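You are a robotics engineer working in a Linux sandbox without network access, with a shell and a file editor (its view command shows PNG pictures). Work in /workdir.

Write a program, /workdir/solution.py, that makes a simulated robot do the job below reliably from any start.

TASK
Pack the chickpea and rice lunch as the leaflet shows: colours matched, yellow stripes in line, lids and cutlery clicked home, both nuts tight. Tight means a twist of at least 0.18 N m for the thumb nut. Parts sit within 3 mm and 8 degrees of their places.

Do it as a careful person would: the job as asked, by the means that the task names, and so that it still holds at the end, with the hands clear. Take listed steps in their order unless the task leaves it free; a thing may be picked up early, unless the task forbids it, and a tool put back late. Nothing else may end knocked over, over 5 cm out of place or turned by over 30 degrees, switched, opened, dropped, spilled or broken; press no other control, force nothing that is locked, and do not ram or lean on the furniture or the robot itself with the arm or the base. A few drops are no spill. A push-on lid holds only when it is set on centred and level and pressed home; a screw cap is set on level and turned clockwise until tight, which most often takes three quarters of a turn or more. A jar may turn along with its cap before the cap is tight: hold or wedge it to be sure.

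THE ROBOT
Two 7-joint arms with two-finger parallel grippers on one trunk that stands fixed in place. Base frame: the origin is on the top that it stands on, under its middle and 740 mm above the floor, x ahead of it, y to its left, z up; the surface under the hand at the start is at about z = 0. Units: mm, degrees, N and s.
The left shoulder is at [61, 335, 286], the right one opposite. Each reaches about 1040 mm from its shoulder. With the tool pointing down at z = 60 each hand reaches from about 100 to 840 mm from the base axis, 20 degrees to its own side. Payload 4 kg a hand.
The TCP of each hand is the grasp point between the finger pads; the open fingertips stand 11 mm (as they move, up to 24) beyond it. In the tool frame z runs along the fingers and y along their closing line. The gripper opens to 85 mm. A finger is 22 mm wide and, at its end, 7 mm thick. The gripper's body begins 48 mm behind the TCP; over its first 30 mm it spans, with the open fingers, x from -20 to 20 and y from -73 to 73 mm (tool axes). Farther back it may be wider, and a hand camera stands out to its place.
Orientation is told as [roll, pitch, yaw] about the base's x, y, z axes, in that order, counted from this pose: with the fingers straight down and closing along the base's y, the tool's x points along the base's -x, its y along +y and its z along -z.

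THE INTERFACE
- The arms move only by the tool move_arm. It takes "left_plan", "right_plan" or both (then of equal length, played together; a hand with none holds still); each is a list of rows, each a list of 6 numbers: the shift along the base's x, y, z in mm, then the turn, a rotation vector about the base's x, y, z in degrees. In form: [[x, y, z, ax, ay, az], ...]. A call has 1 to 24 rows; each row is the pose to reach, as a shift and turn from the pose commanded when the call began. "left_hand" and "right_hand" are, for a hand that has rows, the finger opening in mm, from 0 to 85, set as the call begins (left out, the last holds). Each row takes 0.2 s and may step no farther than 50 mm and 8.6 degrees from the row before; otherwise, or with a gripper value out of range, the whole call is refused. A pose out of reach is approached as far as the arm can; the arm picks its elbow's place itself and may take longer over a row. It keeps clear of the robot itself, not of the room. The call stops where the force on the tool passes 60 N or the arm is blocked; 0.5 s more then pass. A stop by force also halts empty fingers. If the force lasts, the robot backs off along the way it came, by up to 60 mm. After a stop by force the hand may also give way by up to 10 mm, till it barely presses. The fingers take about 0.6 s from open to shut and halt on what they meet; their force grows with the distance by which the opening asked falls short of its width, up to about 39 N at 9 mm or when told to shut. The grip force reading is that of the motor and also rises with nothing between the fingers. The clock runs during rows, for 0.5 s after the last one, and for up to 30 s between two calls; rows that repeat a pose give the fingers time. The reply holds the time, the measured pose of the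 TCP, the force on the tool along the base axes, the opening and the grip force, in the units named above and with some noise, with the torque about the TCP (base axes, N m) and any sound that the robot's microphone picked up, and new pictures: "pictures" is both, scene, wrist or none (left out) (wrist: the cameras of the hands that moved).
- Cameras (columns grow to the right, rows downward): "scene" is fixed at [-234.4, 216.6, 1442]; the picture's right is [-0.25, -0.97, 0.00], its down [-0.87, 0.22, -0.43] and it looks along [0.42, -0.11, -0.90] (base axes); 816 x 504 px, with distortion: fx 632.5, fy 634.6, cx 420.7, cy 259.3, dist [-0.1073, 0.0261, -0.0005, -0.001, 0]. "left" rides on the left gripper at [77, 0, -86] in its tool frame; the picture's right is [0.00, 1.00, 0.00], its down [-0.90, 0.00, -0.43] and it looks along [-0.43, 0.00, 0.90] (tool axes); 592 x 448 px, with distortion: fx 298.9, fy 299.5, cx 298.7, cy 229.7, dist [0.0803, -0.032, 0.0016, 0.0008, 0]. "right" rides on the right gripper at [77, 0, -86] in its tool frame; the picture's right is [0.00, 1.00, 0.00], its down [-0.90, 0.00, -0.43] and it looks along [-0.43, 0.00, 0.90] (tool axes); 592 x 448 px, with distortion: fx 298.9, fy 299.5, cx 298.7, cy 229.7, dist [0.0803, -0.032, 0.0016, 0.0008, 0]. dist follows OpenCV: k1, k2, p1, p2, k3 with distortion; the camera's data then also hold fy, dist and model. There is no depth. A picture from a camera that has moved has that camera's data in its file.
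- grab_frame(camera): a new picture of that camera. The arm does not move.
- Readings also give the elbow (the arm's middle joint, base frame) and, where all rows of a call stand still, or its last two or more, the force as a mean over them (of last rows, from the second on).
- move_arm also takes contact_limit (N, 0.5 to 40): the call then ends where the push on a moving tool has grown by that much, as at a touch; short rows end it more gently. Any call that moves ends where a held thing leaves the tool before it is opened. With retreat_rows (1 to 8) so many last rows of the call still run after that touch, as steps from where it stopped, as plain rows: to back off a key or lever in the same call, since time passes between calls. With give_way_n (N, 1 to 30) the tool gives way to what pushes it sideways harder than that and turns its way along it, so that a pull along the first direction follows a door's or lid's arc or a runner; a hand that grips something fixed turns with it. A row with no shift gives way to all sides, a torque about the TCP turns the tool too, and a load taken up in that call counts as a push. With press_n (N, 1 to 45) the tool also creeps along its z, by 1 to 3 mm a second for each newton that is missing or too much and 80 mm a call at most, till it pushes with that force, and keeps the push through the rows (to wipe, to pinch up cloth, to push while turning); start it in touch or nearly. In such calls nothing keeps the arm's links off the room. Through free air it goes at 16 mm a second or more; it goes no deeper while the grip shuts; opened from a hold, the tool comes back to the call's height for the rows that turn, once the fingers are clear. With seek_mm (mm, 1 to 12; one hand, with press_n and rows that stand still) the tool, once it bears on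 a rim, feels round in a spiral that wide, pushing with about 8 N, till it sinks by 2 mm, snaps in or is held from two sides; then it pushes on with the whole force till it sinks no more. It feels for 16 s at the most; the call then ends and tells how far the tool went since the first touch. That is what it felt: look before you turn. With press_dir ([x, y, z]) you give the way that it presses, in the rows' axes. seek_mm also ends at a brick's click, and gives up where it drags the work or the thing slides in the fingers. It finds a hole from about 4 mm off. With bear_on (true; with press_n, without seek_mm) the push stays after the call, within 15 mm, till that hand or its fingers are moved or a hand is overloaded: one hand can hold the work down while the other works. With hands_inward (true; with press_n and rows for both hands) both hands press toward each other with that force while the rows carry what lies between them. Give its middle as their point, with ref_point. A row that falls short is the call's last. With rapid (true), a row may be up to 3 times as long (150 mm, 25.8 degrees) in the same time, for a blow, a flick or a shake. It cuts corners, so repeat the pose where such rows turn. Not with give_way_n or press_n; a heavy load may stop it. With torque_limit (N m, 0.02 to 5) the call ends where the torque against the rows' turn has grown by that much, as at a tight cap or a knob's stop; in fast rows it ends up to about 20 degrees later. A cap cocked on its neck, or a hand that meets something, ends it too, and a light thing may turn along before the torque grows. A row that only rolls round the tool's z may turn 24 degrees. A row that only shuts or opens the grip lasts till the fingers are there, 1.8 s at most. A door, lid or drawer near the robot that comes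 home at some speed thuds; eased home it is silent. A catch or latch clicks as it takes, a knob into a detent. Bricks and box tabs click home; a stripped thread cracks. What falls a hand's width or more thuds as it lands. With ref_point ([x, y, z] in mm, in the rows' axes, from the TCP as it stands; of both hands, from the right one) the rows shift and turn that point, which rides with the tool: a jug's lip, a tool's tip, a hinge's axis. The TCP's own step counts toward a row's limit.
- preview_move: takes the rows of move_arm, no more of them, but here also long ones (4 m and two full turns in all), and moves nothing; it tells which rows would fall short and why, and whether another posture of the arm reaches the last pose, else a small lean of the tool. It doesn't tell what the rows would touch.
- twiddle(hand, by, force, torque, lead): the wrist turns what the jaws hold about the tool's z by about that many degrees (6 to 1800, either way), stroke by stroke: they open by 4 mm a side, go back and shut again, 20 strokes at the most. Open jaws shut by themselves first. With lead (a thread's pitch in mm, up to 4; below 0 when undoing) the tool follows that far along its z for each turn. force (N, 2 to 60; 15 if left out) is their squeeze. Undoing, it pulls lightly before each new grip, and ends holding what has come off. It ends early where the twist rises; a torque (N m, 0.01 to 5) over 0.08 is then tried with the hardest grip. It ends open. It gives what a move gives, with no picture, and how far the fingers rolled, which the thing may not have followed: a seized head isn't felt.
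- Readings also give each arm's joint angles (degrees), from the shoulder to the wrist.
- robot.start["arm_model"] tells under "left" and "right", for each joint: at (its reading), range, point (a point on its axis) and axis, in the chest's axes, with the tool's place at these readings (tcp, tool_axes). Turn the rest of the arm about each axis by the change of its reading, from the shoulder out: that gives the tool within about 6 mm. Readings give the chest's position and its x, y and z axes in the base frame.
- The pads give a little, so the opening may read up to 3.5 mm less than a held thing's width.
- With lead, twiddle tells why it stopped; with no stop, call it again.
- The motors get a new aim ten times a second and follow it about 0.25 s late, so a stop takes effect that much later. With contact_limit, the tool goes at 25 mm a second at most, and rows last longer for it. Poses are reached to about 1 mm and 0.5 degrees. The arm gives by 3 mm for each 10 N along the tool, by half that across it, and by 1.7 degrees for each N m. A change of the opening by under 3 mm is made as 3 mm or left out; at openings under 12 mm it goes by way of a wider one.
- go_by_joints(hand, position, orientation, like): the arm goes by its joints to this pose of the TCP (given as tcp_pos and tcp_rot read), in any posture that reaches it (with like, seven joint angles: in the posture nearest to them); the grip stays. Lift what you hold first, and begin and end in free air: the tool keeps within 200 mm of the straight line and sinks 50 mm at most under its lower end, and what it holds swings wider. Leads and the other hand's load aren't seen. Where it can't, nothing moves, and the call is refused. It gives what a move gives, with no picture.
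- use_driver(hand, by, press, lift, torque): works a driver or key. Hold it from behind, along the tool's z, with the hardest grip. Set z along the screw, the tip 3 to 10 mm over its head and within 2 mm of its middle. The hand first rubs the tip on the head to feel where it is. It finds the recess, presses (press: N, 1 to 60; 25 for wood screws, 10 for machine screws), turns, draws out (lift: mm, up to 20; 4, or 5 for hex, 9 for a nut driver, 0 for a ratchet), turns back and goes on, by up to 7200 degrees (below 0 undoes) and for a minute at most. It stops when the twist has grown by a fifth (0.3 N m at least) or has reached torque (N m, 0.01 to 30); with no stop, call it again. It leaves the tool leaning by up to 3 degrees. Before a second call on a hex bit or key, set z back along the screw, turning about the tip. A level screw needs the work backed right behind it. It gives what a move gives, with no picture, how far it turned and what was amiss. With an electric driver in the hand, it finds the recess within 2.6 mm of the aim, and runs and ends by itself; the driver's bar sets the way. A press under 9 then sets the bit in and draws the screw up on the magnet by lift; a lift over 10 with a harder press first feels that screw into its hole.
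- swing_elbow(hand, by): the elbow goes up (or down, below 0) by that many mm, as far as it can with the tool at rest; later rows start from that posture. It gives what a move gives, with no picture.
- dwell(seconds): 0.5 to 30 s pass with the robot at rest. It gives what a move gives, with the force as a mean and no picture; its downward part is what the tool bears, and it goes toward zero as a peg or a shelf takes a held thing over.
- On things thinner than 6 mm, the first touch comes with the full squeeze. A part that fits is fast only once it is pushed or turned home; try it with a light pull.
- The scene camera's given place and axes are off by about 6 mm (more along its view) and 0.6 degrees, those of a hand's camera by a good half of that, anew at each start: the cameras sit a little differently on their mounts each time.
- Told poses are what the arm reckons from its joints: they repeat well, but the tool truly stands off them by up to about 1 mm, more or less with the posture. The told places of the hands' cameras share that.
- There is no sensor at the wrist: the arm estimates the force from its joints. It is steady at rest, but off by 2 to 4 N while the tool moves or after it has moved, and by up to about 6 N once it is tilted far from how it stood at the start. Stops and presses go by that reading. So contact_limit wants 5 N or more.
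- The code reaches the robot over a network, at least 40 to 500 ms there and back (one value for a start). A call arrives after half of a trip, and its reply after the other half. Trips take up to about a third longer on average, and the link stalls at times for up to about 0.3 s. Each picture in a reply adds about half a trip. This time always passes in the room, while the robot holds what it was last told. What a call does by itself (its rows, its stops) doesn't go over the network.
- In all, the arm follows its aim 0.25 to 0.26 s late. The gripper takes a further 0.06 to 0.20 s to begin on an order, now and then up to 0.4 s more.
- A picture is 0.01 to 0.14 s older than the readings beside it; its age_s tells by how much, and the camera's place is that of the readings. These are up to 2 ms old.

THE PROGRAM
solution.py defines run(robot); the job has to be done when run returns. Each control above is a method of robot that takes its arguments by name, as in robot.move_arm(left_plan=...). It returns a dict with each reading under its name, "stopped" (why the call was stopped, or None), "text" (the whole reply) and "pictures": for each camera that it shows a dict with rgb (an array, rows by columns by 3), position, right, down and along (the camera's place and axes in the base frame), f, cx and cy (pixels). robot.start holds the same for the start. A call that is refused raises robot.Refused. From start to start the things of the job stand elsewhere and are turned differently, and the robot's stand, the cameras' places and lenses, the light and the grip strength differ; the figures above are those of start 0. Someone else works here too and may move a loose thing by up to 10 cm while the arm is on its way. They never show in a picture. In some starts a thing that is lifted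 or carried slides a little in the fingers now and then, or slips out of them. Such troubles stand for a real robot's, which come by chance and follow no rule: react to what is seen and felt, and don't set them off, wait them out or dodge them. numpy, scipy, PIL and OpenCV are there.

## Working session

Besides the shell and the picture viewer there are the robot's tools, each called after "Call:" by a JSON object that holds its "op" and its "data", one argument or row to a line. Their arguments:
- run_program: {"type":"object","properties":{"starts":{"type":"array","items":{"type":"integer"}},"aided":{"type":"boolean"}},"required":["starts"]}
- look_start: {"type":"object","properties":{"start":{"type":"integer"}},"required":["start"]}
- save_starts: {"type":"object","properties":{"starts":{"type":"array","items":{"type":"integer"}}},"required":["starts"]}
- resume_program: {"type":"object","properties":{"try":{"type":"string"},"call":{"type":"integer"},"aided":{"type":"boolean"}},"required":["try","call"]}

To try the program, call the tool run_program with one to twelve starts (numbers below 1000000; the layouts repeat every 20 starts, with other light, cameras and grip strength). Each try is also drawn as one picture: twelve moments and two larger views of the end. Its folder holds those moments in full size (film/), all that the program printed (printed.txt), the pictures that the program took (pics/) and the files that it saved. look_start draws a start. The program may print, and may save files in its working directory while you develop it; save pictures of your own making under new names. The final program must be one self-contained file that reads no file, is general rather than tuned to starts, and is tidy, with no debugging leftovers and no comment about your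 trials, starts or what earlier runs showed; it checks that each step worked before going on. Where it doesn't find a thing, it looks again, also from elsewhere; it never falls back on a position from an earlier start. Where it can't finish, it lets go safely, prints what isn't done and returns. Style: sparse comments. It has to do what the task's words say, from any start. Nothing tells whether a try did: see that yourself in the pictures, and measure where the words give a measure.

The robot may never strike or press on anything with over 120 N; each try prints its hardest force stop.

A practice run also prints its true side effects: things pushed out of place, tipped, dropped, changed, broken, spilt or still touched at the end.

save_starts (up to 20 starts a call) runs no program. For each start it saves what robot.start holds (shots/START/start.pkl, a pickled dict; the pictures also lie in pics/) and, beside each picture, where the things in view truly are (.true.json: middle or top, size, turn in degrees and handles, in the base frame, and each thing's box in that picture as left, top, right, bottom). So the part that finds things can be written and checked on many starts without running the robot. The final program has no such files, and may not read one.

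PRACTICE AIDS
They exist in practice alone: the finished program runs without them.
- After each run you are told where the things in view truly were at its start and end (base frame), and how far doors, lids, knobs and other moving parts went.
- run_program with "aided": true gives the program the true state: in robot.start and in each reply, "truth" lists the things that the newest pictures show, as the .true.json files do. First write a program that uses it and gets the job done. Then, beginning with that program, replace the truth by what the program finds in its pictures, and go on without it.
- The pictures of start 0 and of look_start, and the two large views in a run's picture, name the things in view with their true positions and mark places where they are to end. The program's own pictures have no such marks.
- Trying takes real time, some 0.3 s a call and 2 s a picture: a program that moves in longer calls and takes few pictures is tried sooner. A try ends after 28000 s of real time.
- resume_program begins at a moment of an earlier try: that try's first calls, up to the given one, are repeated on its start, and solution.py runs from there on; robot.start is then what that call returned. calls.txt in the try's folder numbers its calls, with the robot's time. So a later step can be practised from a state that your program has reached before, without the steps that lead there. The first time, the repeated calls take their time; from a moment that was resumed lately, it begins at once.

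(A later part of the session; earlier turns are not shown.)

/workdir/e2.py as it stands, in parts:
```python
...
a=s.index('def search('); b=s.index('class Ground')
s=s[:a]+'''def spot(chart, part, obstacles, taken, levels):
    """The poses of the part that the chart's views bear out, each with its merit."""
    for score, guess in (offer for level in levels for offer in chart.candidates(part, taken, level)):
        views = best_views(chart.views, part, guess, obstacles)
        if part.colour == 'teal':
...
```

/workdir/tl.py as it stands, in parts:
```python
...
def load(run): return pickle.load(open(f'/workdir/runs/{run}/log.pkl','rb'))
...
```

```bash
cd /workdir; cat > sd.sh <<'E'
grep -E '^#####|TIPPED|FLIP|located|TROUBLE|trouble|^=====|^blocked|^met|make room|gone|put down|RESULT|^drag|Error' runs/$1/log.txt | sed -n '/#####/,$p' | cut -c1-${4:-135} | awk -v n=${2:-3} '{k=substr($0,1,26); c[k]++; if (c[k]<=n) print}' | head -${3:-45}
E
for s in 6 15 17; do echo "######## $s"; bash sd.sh 038_start$s; done
```

```text
######## 6
##### DROP white tub [351.6 257.9 162.3 y-90.4 t14.8]
TROUBLE dropped on purpose
gone fork [255.0 199.6 5.4 y-88.1 t23.2] 0.25
located white tub (0.00 0.00 -1.00) [217.6 266.1 14.8 y178.3 t21.8]
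===== red tub 3.36 left [0.0 -21.0 47.8 y-90.0 t0.0] 0.00 True
RESULT red tub [0.3 -0.0 -0.0 y-0.0 t0.0] 0.80
make room white tub ['white lid', 'blue cap', 'spoon', 'fork']
===== fork 8.49 right [-23.0 0.0 26.3 y-0.0 t0.0] 0.00 False
put down fork [267.5 170.5 31.8 y-60.7 t0.3]
make room white tub ['white lid', 'blue cap', 'spoon', 'fork']
===== fork 8.27 right [-23.0 0.0 26.3 y-0.0 t0.0] 0.00 False
put down fork [292.5 129.2 32.1 y119.4 t0.2]
make room white tub ['white lid', 'blue cap', 'spoon']
===== spoon 10.15 right [-23.0 0.0 28.3 y-0.0 t0.0] 8.00 False
put down spoon [400.9 62.0 33.3 y-150.2 t0.1]
===== blue cap 10.21 right [-0.0 -2.0 27.1 y-90.0 t20.0] 0.00 False
put down blue cap [306.0 274.3 32.9 y-30.1 t19.9]
===== blue cap 8.28 right [0.0 0.0 24.2 y105.0 t0.0] 0.00 False
put down blue cap [307.2 250.7 30.5 y-165.0 t0.0]
===== blue cap 8.00 right [0.0 0.0 24.2 y75.0 t0.0] 0.00 False
put down blue cap [306.0 249.8 30.2 y165.0 t0.0]
===== blue cap 8.00 right [0.0 0.0 24.2 y75.0 t0.0] 0.00 False
put down blue cap [306.1 249.9 30.3 y165.0 t0.2]
===== blue cap 8.00 right [0.0 0.0 24.2 y75.0 t0.0] 0.00 False
put down blue cap [306.6 250.6 29.8 y-165.0 t0.1]
put down blue cap [305.3 250.3 30.5 y-165.0 t0.1]
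put down blue cap [306.3 250.5 29.9 y-165.0 t0.2]
put down blue cap [307.1 250.1 30.5 y180.0 t0.0]
put down blue cap [306.8 250.1 30.5 y-180.0 t0.0]
put down blue cap [307.2 250.1 30.3 y180.0 t0.0]
put down blue cap [306.1 249.8 30.3 y165.0 t0.0]
put down blue cap [305.8 250.0 30.0 y165.0 t0.2]
put down blue cap [306.0 249.9 30.6 y165.0 t0.1]
put down blue cap [306.6 249.2 30.6 y150.0 t0.1]
put down blue cap [306.2 249.8 30.5 y165.0 t0.3]
put down blue cap [305.9 250.4 30.3 y-165.0 t0.1]
######## 15
##### DROP white tub [485.8 31.7 170.4 y89.5 t9.7]
TROUBLE dropped on purpose
located white tub (0.00 0.00 1.00) [487.1 32.7 62.5 y88.5 t7.4]
===== white tub 2.12 left [0.0 -21.0 47.8 y90.0 t0.0] 0.00 True
RESULT white tub [-0.2 -0.4 -0.0 y-0.0 t0.0] 0.79
===== red lid 2.30 right [0.0 -21.0 22.0 y-90.0 t0.0] 0.00 True
TROUBLE the red lid is not between the fingers
located red lid (0.00 0.00 1.00) [329.1 371.0 4.2 y89.7 t3.6]
===== white lid 2.39 right [0.0 -21.0 23.3 y90.0 t0.0] 0.00 True
##### DROP white lid [404.2 97.9 166.2 y90.0 t12.2]
TROUBLE dropped on purpose
located white lid (1.00 0.00 0.00) [393.0 90.8 5.1 y-5.3 t16.0]
===== red lid 4.36 left [0.0 -21.0 23.7 y90.0 t0.0] 0.00 True
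RESULT red lid [0.0 -0.0 -0.0 y0.0 t0.0] 0.79
===== white lid 5.20 left [-14.1 0.0 95.3 y180.0 t24.0] 0.00 False
TROUBLE the white lid is not where it was
located white lid (1.00 0.00 0.00) None
TROUBLE the white lid is nowhere to be seen
located white lid (1.00 0.00 0.00) [40.6 -398.6 5.3 y131.4 t2.7]
make room white lid []
drag white lid [40.6 -398.6 5.3 y131.4 t2.7] [-0.0 -20.0 0.0 y-0.0 t0.0] left [43.9 -395.1 132.7 y-0.0 t0.0] -49.22
gone orange cap [195.9 -183.9 7.2 y-0.1 t14.9] 0.02
located orange cap (0.00 0.00 1.00) [186.8 -182.6 2.8 y-0.2 t3.8]
===== white lid 0.42 left [18.6 0.0 87.2 y-0.0 t60.0] 0.00 False
TROUBLE the white lid is not where it was
===== white lid 0.20 left [16.3 -0.0 93.5 y180.0 t35.0] 0.00 False
make room white lid []
drag white lid [41.9 -397.3 5.7 y131.4 t0.2] [-0.0 -20.0 0.0 y-0.0 t0.0] left [42.1 -396.9 133.2 y-0.0 t0.0] -47.33
gone orange cap [191.9 -184.4 5.7 y-0.6 t16.0] 0.02
located orange cap (0.00 0.00 1.00) [186.8 -182.8 2.1 y1.0 t4.9]
===== white lid 0.19 left [18.5 0.0 88.6 y-0.0 t55.0] 0.00 False
make room white lid []
drag white lid [37.7 -414.8 5.0 y138.0 t1.8] [-0.0 -20.0 0.0 y-0.0 t0.0] left [40.0 -412.6 132.5 y-0.0 t0.0] -37.61
gone orange cap [188.0 -185.6 4.5 y1.1 t14.5] 0.02
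located orange cap (0.00 0.00 1.00) [187.4 -182.3 4.0 y0.3 t12.6]
===== white lid 0.35 left [18.5 0.0 88.6 y-0.0 t55.0] 0.00 False
drag white lid [38.7 -413.2 5.2 y138.1 t0.2] [-0.0 -20.0 0.0 y-0.0 t0.0] left [39.1 -413.4 132.7 y-0.0 t0.0] -36.45
gone orange cap [188.9 -182.3 5.2 y-0.1 t14.3] 0.02
===== white lid 0.31 left [18.5 0.0 88.6 y-0.0 t55.0] 0.00 False
===== white lid 0.00 right [18.5 0.0 88.6 y-0.0 t55.0] 0.00 False
drag white lid [67.2 -370.2 -1.0 y121.0 t1.2] [10.0 -17.3 0.0 y-0.0 t0.0] left [65.3 -371.2 126.5 y-0.0 t0.0] -50.00
gone orange pot [193.2 -385.7 3.6 y-20.6 t15.4] 0.04
gone yellow pot [292.3 -381.8 3.1 y-15.8 t18.7] 0.00
gone orange pot [194.9 -386.1 4.8 y-0.1 t13.9] 0.03
gone yellow pot [293.0 -383.4 3.0 y-1.6 t19.1] 0.00
######## 17
##### DROP white tub [463.8 232.3 34.8 y91.6 t1.2]
TROUBLE dropped on purpose
located white tub (0.00 0.00 1.00) [463.3 234.4 13.7 y88.5 t8.1]
===== white tub 4.50 right [0.0 -21.0 47.8 y90.0 t0.0] 0.00 True
RESULT white tub [-0.2 0.5 0.0 y-0.4 t0.0] 0.73
===== red tub 3.24 left [0.0 -21.0 47.8 y90.0 t0.0] 0.00 True
RESULT red tub [0.5 -0.7 -0.0 y-0.1 t0.0] 0.81
===== white lid 4.53 left [0.0 -18.5 25.3 y90.0 t10.0] 0.00 True
RESULT white lid [-0.0 0.3 -0.0 y0.1 t0.0] 0.78
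===== red lid 7.17 left [0.0 -21.0 23.7 y90.0 t0.0] 0.00 True
##### DROP red lid [395.4 150.2 174.2 y91.8 t9.3]
TROUBLE dropped on purpose
located red lid (0.00 0.00 1.00) None
TROUBLE the red lid is nowhere to be seen
located red lid (1.00 0.00 0.00) [385.8 148.4 4.7 y0.6 t11.5]
===== red lid 1.39 left [15.4 -0.0 94.4 y180.0 t30.0] 0.00 False
TROUBLE the red lid is not where it was
located red lid (1.00 0.00 0.00) [461.3 120.2 60.7 y88.4 t9.1]
===== red lid 0.20 left [18.5 0.0 88.6 y-0.0 t55.0] 0.00 False
TROUBLE the red lid is not where it was
TROUBLE the left arm cannot get there
located red lid (1.00 0.00 0.00) None
TROUBLE the red lid is nowhere to be seen
located red lid (0.00 0.00 1.00) [468.6 141.2 44.8 y91.0 t1.3]
===== red lid 2.71 right [0.0 -21.0 21.7 y90.0 t0.0] 0.00 True
TROUBLE the red lid is not where it was
located red lid (0.00 0.00 -1.00) [471.6 140.7 41.8 y2.4 t7.5]
===== red lid 0.70 right [-35.5 0.0 24.6 y-0.0 t30.0] 0.00 False
make room red lid []
drag red lid [467.2 143.3 6.0 y0.2 t0.0] [-17.3 -10.0 0.0 y-0.0 t0.0] left [467.2 143.3 42.2 y-90.0 t0.0] 3.58
blocked None [467.2 143.3 57.2 y-90.0 t0.0] [467.2 142.6 79.7 y-90.2 t0.2] 22.49 0.30 [33.4, 35.7, 13.1, 104.6, -11.9, 41.0, -103.4] [-
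TROUBLE the left arm did not get through
make room red lid []
drag red lid [467.2 143.3 6.0 y0.2 t0.0] [-17.3 -10.0 0.0 y-0.0 t0.0] left [467.2 143.3 42.2 y-90.0 t0.0] 3.58
blocked None [467.2 143.3 112.2 y-90.0 t0.0] [467.0 143.8 90.0 y-90.1 t0.1] 22.22 0.17 [34.0, 34.7, 14.1, 103.9, -11.6, 43.0, -103.7] [
TROUBLE the left arm did not get through
make room red lid []
drag red lid [467.2 143.3 6.0 y0.2 t0.0] [-17.3 -10.0 0.0 y-0.0 t0.0] left [467.2 143.3 42.2 y-90.0 t0.0] 3.58
blocked None [467.2 143.3 57.2 y-90.0 t0.0] [468.1 142.9 79.9 y-89.5 t0.4] 22.71 0.62 [34.1, 35.7, 14.2, 104.7, -12.8, 40.8, -103.2] [-
TROUBLE the left arm did not get through
    self.report(trouble)
    raise trouble
```

```bash
cd /workdir && for s in 14 19; do echo "######## $s"; bash sd.sh 038_start$s 3 200 | grep -v RESULT | tail -42; done; grep -h -A2 '^drag ' runs/038_start{4,13,16}/log.txt | cut -c1-170 | head -20
```

```text
######## 14
make room yellow cap []
drag yellow cap [474.3 85.9 72.0 y79.1 t13.1] [19.3 5.2 0.0 y-0.0 t0.0] left [472.7 76.4 137.5 y180.0 t0.0] 3.69
dragged [491.9 81.6 138.3 y179.8 t0.1] [-2.8, 0.4, 2.8]
located yellow cap (1.00 0.00 0.00) [482.6 84.8 71.6 y78.8 t1.6]
make room yellow cap []
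drag yellow cap [482.6 84.8 71.6 y78.8 t1.6] [20.0 0.0 0.0 y-0.0 t0.0] left [483.8 85.2 138.2 y30.0 t0.0] 8.16
dragged [504.6 85.3 138.2 y30.0 t0.1] [-0.9, -1.3, 3.0]
located yellow cap (1.00 0.00 0.00) [492.4 85.6 74.9 y79.3 t3.7]
make room yellow cap []
drag yellow cap [492.4 85.6 74.9 y79.3 t3.7] [-20.0 0.0 0.0 y-0.0 t0.0] left [491.3 83.1 141.5 y60.0 t0.0] 8.21
dragged [472.4 83.5 138.5 y59.9 t0.1] [0.9, 1.5, 5.5]
drag yellow cap [482.9 84.6 71.7 y78.6 t0.9] [20.0 0.0 0.0 y-0.0 t0.0] left [483.4 85.0 138.4 y90.0 t0.0] 8.51
dragged [504.2 84.6 137.7 y90.0 t0.2] [0.2, 1.4, 3.1]
drag yellow cap [491.4 83.5 72.7 y79.3 t10.1] [5.2 19.3 0.0 y-0.0 t0.0] left [490.6 76.1 138.7 y180.0 t0.0] 4.20
dragged [497.1 94.9 138.8 y-180.0 t0.3] [-1.0, -1.7, 4.6]
drag yellow cap [490.7 82.0 74.7 y87.0 t9.3] [-19.3 5.2 0.0 y-0.0 t0.0] left [492.3 75.4 140.8 y180.0 t0.0] 5.30
dragged [473.4 81.1 138.6 y-180.0 t0.0] [0.5, 0.6, 4.2]
drag yellow cap [482.9 82.7 72.0 y86.8 t1.9] [19.3 5.2 0.0 y-0.0 t0.0] left [481.6 83.3 138.7 y180.0 t0.0] 10.73
dragged [501.6 88.2 138.5 y-179.8 t0.1] [-0.1, -1.4, 4.5]
drag yellow cap [490.5 82.0 71.6 y89.8 t9.4] [-19.3 5.2 0.0 y-0.0 t0.0] left [490.7 75.0 137.6 y180.0 t0.0] 2.68
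dragged [471.7 80.1 138.6 y-179.9 t0.1] [0.9, 0.0, 5.1]
drag yellow cap [482.4 80.8 72.9 y89.2 t1.6] [-20.0 0.0 0.0 y-0.0 t0.0] left [483.2 81.7 139.5 y180.0 t0.0] 9.39
dragged [465.0 81.5 139.0 y-179.9 t0.4] [-0.3, -0.4, 6.7]
drag yellow cap [474.3 81.8 74.3 y81.6 t8.0] [19.3 5.2 0.0 y-0.0 t0.0] left [473.2 76.0 140.5 y180.0 t0.0] 5.27
dragged [492.5 81.5 138.4 y180.0 t0.2] [-2.4, -0.4, 2.5]
drag yellow cap [481.6 81.2 71.8 y88.8 t1.0] [-20.0 0.0 0.0 y-0.0 t0.0] left [482.2 81.5 138.4 y180.0 t0.0] 8.99
dragged [463.2 81.1 139.2 y-179.7 t0.3] [0.9, -0.1, 4.3]
drag yellow cap [474.2 77.1 73.6 y89.3 t2.7] [19.3 5.2 0.0 y-0.0 t0.0] left [474.5 75.1 140.2 y180.0 t0.0] 4.52
dragged [494.1 79.9 138.5 y-179.7 t0.1] [-0.8, -0.6, 3.5]
drag yellow cap [482.0 80.9 71.4 y89.0 t0.5] [-20.0 0.0 0.0 y-0.0 t0.0] left [482.3 81.1 138.0 y180.0 t0.0] 8.48
dragged [462.7 80.5 139.1 y-179.9 t0.2] [0.6, 0.0, 4.3]
drag yellow cap [473.5 80.4 71.6 y89.6 t7.1] [19.3 5.2 0.0 y-0.0 t0.0] left [473.3 75.2 137.9 y180.0 t0.0] 2.83
dragged [492.7 80.0 138.7 y-179.9 t0.3] [-1.1, 0.0, 5.5]
TROUBLE the left arm cannot get there
drag yellow cap [482.2 80.4 71.5 y89.1 t0.4] [19.3 5.2 0.0 y-0.0 t0.0] left [482.4 80.6 138.2 y180.0 t0.0] 7.98
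dragged [502.7 85.2 138.0 y179.9 t0.1] [0.0, -1.0, 4.4]
drag yellow cap [490.5 80.2 71.4 y90.5 t7.1] [-19.3 5.2 0.0 y-0.0 t0.0] left [490.5 74.9 137.8 y180.0 t0.0] 2.69
dragged [472.2 79.5 138.4 y179.9 t0.4] [-0.8, -0.2, 4.0]
drag yellow cap [482.2 79.4 73.2 y89.5 t1.8] [17.3 10.0 0.0 y-0.0 t0.0] left [483.1 80.3 139.8 y180.0 t0.0] 8.28
dragged [501.6 89.9 138.8 y180.0 t0.2] [-0.1, -0.9, 4.5]
drag yellow cap [498.3 79.7 71.6 y90.4 t6.8] [-19.3 5.2 0.0 y-0.0 t0.0] left [499.7 74.9 137.9 y180.0 t0.0] 2.85
dragged [481.3 80.0 138.4 y-179.8 t0.4] [2.3, -1.1, 1.6]
######## 19
===== green pot 0.72 left [0.0 0.0 34.9 y-150.0 t0.0] 0.00 True
===== orange pot 0.88 left [0.0 0.0 34.9 y-0.0 t0.0] 0.00 True
===== yellow pot 1.74 right [9.2 -0.0 31.1 y180.0 t35.0] 0.00 False
FLIP yellow pot (1.00 0.00 0.00)
put down yellow pot [272.1 195.8 37.6 y29.9 t29.9]
===== yellow pot 0.26 left [9.2 -0.0 31.1 y180.0 t35.0] 0.00 False
FLIP yellow pot (1.00 0.00 0.00)
put down yellow pot [305.3 166.2 37.0 y90.0 t30.0]
===== yellow pot 1.51 left [12.2 0.0 27.4 y-0.0 t55.0] 0.00 False
put down yellow pot [311.1 185.0 31.5 y59.9 t55.2]
===== yellow pot 0.48 right [0.0 0.0 34.9 y-0.0 t0.0] 0.00 True
FLIP yellow pot (0.00 0.00 -1.00)
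put down yellow pot [305.5 188.4 35.0 y-89.9 t54.9]
===== yellow pot 1.30 left [12.2 0.0 27.5 y-0.0 t55.0] 0.00 False
FLIP yellow pot (1.00 -0.00 0.00)
put down yellow pot [311.0 184.8 31.7 y60.0 t54.9]
===== yellow pot 0.48 right [0.0 0.0 34.9 y105.0 t0.0] 0.00 True
FLIP yellow pot (0.00 0.00 -1.00)
put down yellow pot [305.2 188.6 35.0 y-89.9 t55.1]
===== yellow pot 1.36 left [12.2 0.0 27.4 y-0.0 t55.0] 0.00 False
put down yellow pot [297.0 167.3 31.2 y-134.9 t55.3]
===== yellow pot 0.48 right [0.0 0.0 34.9 y105.0 t0.0] 0.00 True
put down yellow pot [305.1 189.2 34.9 y-90.0 t54.8]
===== yellow pot 1.34 left [12.2 0.0 27.4 y-0.0 t55.0] 0.00 False
put down yellow pot [297.0 167.4 31.8 y-134.9 t55.2]
put down yellow pot [305.1 188.5 34.4 y-89.8 t55.2]
===== yellow pot 1.35 left [12.2 0.0 27.4 y-0.0 t55.0] 0.00 False
put down yellow pot [296.9 167.2 31.4 y-135.0 t55.0]
put down yellow pot [305.2 187.8 34.4 y-89.8 t54.9]
===== yellow pot 1.35 left [12.2 0.0 27.4 y-0.0 t55.0] 0.00 False
put down yellow pot [297.1 167.6 32.3 y-134.8 t55.0]
put down yellow pot [271.2 170.2 37.5 y30.0 t35.1]
===== yellow pot 0.72 left [8.0 -0.0 31.8 y180.0 t30.0] 0.00 False
put down yellow pot [299.6 191.2 32.3 y-120.0 t50.1]
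put down yellow pot [296.1 220.1 36.7 y29.9 t35.2]
===== yellow pot 1.39 left [9.2 -0.0 31.2 y180.0 t35.0] 0.00 False
put down yellow pot [305.1 167.3 38.5 y89.9 t24.0]
===== yellow pot 1.43 left [12.2 0.0 27.5 y-0.0 t55.0] 0.00 False
put down yellow pot [305.3 165.5 32.6 y90.1 t35.2]
put down yellow pot [305.3 188.9 34.9 y-89.8 t55.1]
===== yellow pot 1.35 left [12.2 0.0 27.5 y-0.0 t55.0] 0.00 False
put down yellow pot [297.0 167.3 31.3 y-135.0 t55.1]
drag blue cap [467.7 231.5 73.7 y92.7 t4.3] [17.3 -10.0 0.0 y-0.0 t0.0] left [468.2 234.6 140.3 y180.0 t0.0] 4.60
dragged [486.6 224.0 139.6 y179.8 t0.1] [-0.8, 0.9, 6.3]
  view 214 call 815 left [468.6 231.7 269.7 y95.7 t0.3] (0.45 0.11 -0.15) [-29, 32, -67, 92, 30, 77, 42]
--
drag blue cap [475.7 232.2 74.6 y-90.2 t3.1] [14.1 -14.1 0.0 y-0.0 t0.0] left [475.6 234.5 141.2 y180.0 t0.0] 5.46
dragged [490.4 220.6 138.9 y179.7 t0.0] [-1.4, 0.8, 4.3]
  view 218 call 832 left [476.0 232.5 269.8 y96.1 t0.3] (0.13 0.14 -0.10) [-10, 22, -32, 90, 12, 72, 60]
--
drag blue cap [484.9 232.6 72.6 y91.8 t1.7] [-19.3 -5.2 0.0 y-0.0 t0.0] left [484.8 231.4 139.2 y180.0 t0.0] 6.29
dragged [466.8 226.2 139.6 y-179.9 t0.4] [2.4, 0.7, 6.2]
  view 231 call 875 left [484.8 233.1 270.0 y96.6 t0.2] (-0.03 0.26 0.00) [-2, 21, -20, 90, 8, 71, 64]
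--
drag blue cap [476.7 232.2 74.2 y-88.6 t3.8] [14.1 -14.1 0.0 y-0.0 t0.0] left [475.9 234.9 140.8 y180.0 t0.0] 4.96
dragged [490.1 220.6 138.8 y180.0 t0.1] [-0.5, 1.6, 3.9]
  view 235 call 891 left [476.8 232.1 270.0 y96.0 t0.2] (0.05 -0.04 0.00) [-2, 20, -20, 91, 7, 71, 64]
--
drag blue cap [484.2 232.8 72.9 y91.2 t1.5] [-19.3 -5.2 0.0 y-0.0 t0.0] left [484.8 231.9 139.5 y180.0 t0.0] 6.00
dragged [467.0 226.3 139.4 y179.7 t0.3] [3.6, 0.9, 7.2]
  view 248 call 933 left [484.3 232.9 269.9 y96.5 t0.1] (0.06 0.04 -0.05) [-18, 26, -47, 89, 20, 74, 52]
--
```

```bash
cd /workdir && grep -c DROP runs/038_*/log.txt | tr '\n' ' '; grep -nE '^#####|FLIP|located|TROUBLE|^=====|put down|relief|^  view|^measure' runs/038_start19/log.txt | awk '/===== yellow pot 0.48/{c++} c>=1 && c<=2' | cut -c1-150 | head -50
```

```text
runs/038_start13/log.txt:6 runs/038_start14/log.txt:4 runs/038_start15/log.txt:2 runs/038_start16/log.txt:6 runs/038_start17/log.txt:2 runs/038_start19/log.txt:4 runs/038_start4/log.txt:6 runs/038_start6/log.txt:1 413:===== yellow pot 0.48 right [0.0 0.0 34.9 y-0.0 t0.0] 0.00 True
414:  view 166 call 609 right [343.1 152.9 162.8 y-30.1 t0.2] (-0.21 0.43 -0.07) [57, 41, -4, 74, 3, 65, 88]
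415:  view 167 call 611 right [296.2 177.5 100.3 y-30.2 t0.5] (-0.15 -0.15 -0.09) [63, 45, -5, 78, 5, 56, 81]
416:measure yellow pot [306.6 171.6 5.0 y-31.3 t3.4] 0.76 [305.2 172.5 6.0 y-30.5 t0.0] 0.68 True
417:   relief 0.13 30 0.87
418:   relief 0.08 30 0.76
419:FLIP yellow pot (0.00 0.00 -1.00)
420:measure yellow pot [305.7 172.4 5.5 y57.5 t1.1] 0.86 [305.1 172.5 6.0 y56.8 t0.0] 0.82 True
421:  view 168 call 617 right [297.4 169.1 33.8 y26.8 t35.1] (-0.09 0.43 0.57) [102, 50, 33, 112, 61, 4, 63]
424:  view 169 call 618 right [297.4 168.9 33.7 y26.8 t35.1] (-0.09 0.23 0.47) [102, 50, 33, 112, 61, 4, 63]
426:put down yellow pot [305.5 188.4 35.0 y-89.9 t54.9]
427:===== yellow pot 1.30 left [12.2 0.0 27.5 y-0.0 t55.0] 0.00 False
428:  view 170 call 634 left [305.8 246.3 168.8 y89.6 t0.2] (0.13 0.40 -0.06) [10, 6, -9, 130, 1, 44, 70]
429:  view 171 call 636 left [307.4 191.5 118.4 y89.7 t0.3] (0.11 -0.15 -0.26) [20, 16, -11, 131, 5, 34, 56]
430:measure yellow pot [307.1 201.9 8.2 y89.9 t0.9] 0.88 [307.1 202.2 6.0 y89.9 t0.0] 0.82 True
431:   relief 0.27 0 0.37
432:FLIP yellow pot (1.00 -0.00 0.00)
433:measure yellow pot [306.7 201.7 8.7 y-90.1 t1.7] 0.83 [307.2 202.2 6.0 y-89.8 t0.0] 0.75 True
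434:  view 172 call 642 left [307.8 193.0 37.5 y89.9 t35.1] (0.58 -0.01 0.29) [51, 44, -1, 116, 28, 52, 14]
437:  view 173 call 643 left [307.8 193.0 37.5 y90.0 t35.1] (0.58 -0.01 0.29) [51, 44, -1, 116, 28, 52, 14]
439:put down yellow pot [311.0 184.8 31.7 y60.0 t54.9]
440:===== yellow pot 0.48 right [0.0 0.0 34.9 y105.0 t0.0] 0.00 True
441:  view 174 call 656 right [273.6 142.8 151.2 y-134.9 t0.1] (0.13 -0.04 0.13) [58, 37, -13, 84, 9, 59, -28]
442:  view 175 call 658 right [312.8 179.7 100.6 y-134.9 t0.3] (0.03 -0.08 -0.04) [57, 47, -12, 75, 10, 59, -25]
443:measure yellow pot [304.6 172.5 6.0 y118.9 t2.1] 0.72 [305.3 172.8 6.0 y119.6 t0.0] 0.66 True
444:   relief 0.06 30 0.86
445:   relief 0.06 30 0.76
446:FLIP yellow pot (0.00 0.00 -1.00)
447:measure yellow pot [305.4 173.0 5.9 y-153.2 t1.8] 0.73 [305.3 172.5 6.0 y-148.3 t0.0] 0.74 True
448:  view 176 call 665 right [296.9 170.3 33.3 y16.7 t34.9] (-0.15 0.22 0.06) [68, 51, -21, 104, 84, 47, 46]
451:  view 177 call 666 right [296.8 170.4 33.4 y16.6 t34.9] (-0.25 0.32 0.16) [68, 51, -21, 104, 84, 47, 45]
453:put down yellow pot [305.2 188.6 35.0 y-89.9 t55.1]
454:===== yellow pot 1.36 left [12.2 0.0 27.4 y-0.0 t55.0] 0.00 False
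455:  view 178 call 682 left [305.1 245.8 168.8 y90.1 t0.2] (0.24 0.20 0.02) [7, 6, -12, 130, 2, 44, 69]
456:  view 179 call 684 left [304.1 195.0 118.6 y90.2 t0.0] (0.01 0.08 -0.05) [19, 16, -12, 132, 6, 33, 55]
457:measure yellow pot [304.1 205.1 7.5 y90.1 t1.0] 0.87 [304.1 205.2 6.0 y90.1 t0.0] 0.85 True
458:   relief 0.26 0 0.37
459:FLIP yellow pot (1.00 0.00 0.00)
460:measure yellow pot [303.6 204.9 8.0 y-90.1 t1.3] 0.80 [304.0 205.2 6.0 y-90.0 t0.0] 0.77 True
461:  view 180 call 690 left [304.0 195.8 37.8 y89.5 t34.8] (0.00 -0.24 0.67) [49, 44, -3, 117, 30, 52, 13]
464:  view 181 call 691 left [304.1 196.7 37.2 y89.9 t34.7] (0.10 0.66 0.07) [49, 44, -3, 117, 29, 52, 13]
466:put down yellow pot [297.0 167.3 31.2 y-134.9 t55.3]
```

```bash
cd /workdir && cat t46.py; python3 - <<'E'
import pickle,cv2,numpy as np
raw=pickle.load(open('runs/038_start19/views.pkl','rb'))
ims=[cv2.imdecode(raw[i]['pic']['rgb'],1)[:330,120:480] for i in (166,167,170,171,172,174,175,178)]
for im,i in zip(ims,(166,167,170,171,172,174,175,178)): pass
ims=[cv2.putText(np.ascontiguousarray(im),str(i),(4,16),0,0.6,(255,255,255),1) for im,i in zip(ims,(166,167,170,171,172,174,175,178))]
cv2.imwrite('v/a.png',np.vstack([np.hstack(ims[:4]),np.hstack(ims[4:])])[...,::-1])
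E
```

```text
from lib import *
import sys
ims=[]
for a in sys.argv[2:]:
    st,ids=a.split(':'); V=runviews(f'{sys.argv[1]}_start{st}')
    ims+=[overlay(V[int(i)],0.78) for i in ids.split(',')]
sheet(ims,'a',4)
```

View /workdir/v/a.png

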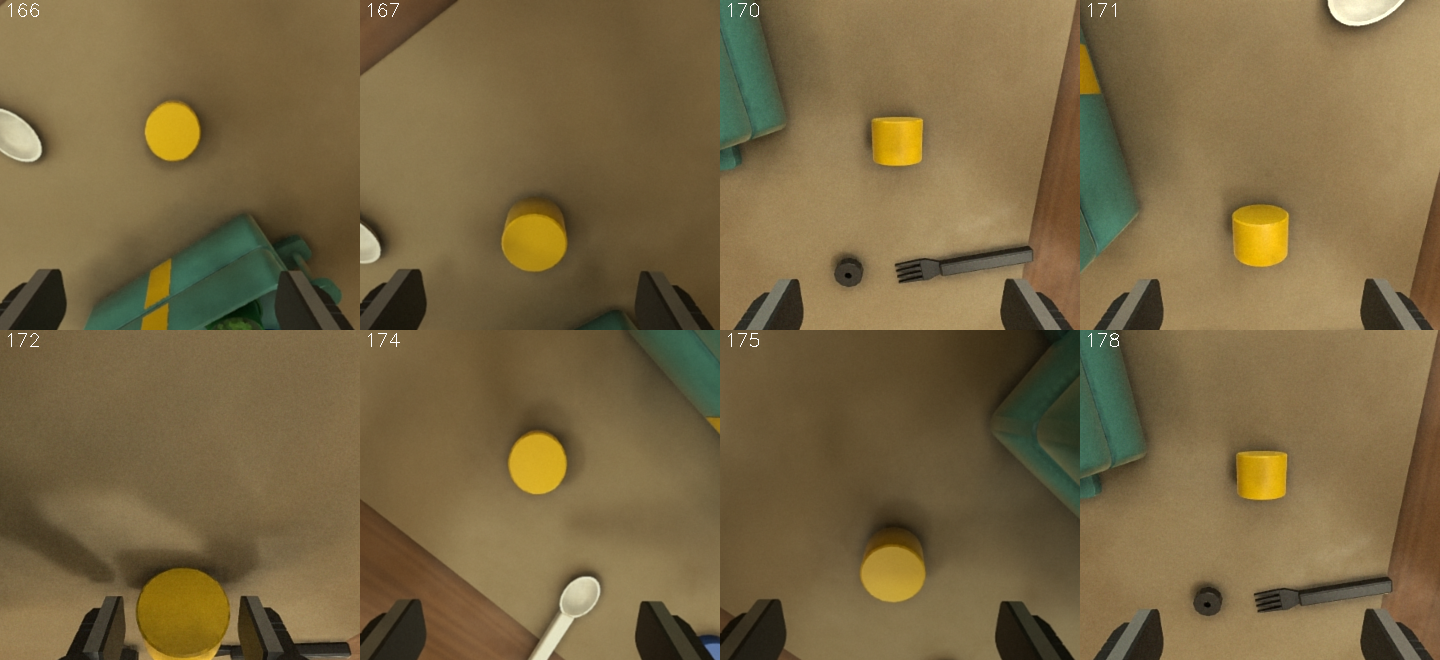

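```bash
cd /workdir && wc -l src/*.py && cat build.py
```

```text
   247 src/arm.py
   187 src/find.py
   214 src/geo.py
    11 src/head.py
   491 src/job.py
   208 src/look.py
   105 src/parts.py
   152 src/plan.py
   252 src/vis.py
    19 src/x_drop.py
    14 src/x_fault.py
    35 src/x_lean.py
    56 src/x_log.py
    59 src/x_mech.py
    22 src/x_nut.py
    26 src/x_reach.py
    16 src/x_resume.py
    63 src/x_scramble.py
    13 src/x_survey.py
    69 src/x_tip.py
  2259 total
import sys,os,re
ORDER=['head','geo','parts','vis','find','arm','plan','look','job']
def source(extra=()):
    return '\n\n'.join(open(f'/workdir/src/{n}.py').read() for n in list(ORDER)+list(extra) if os.path.exists(f'/workdir/src/{n}.py'))
if __name__=='__main__':
    s=source(sys.argv[1:])
    if not sys.argv[1:]: s=re.sub(r'(?m)^ *note\(.*\n','',s)
    compile(s,'solution.py','exec')
    open('/workdir/solution.py','w').write(s)
```

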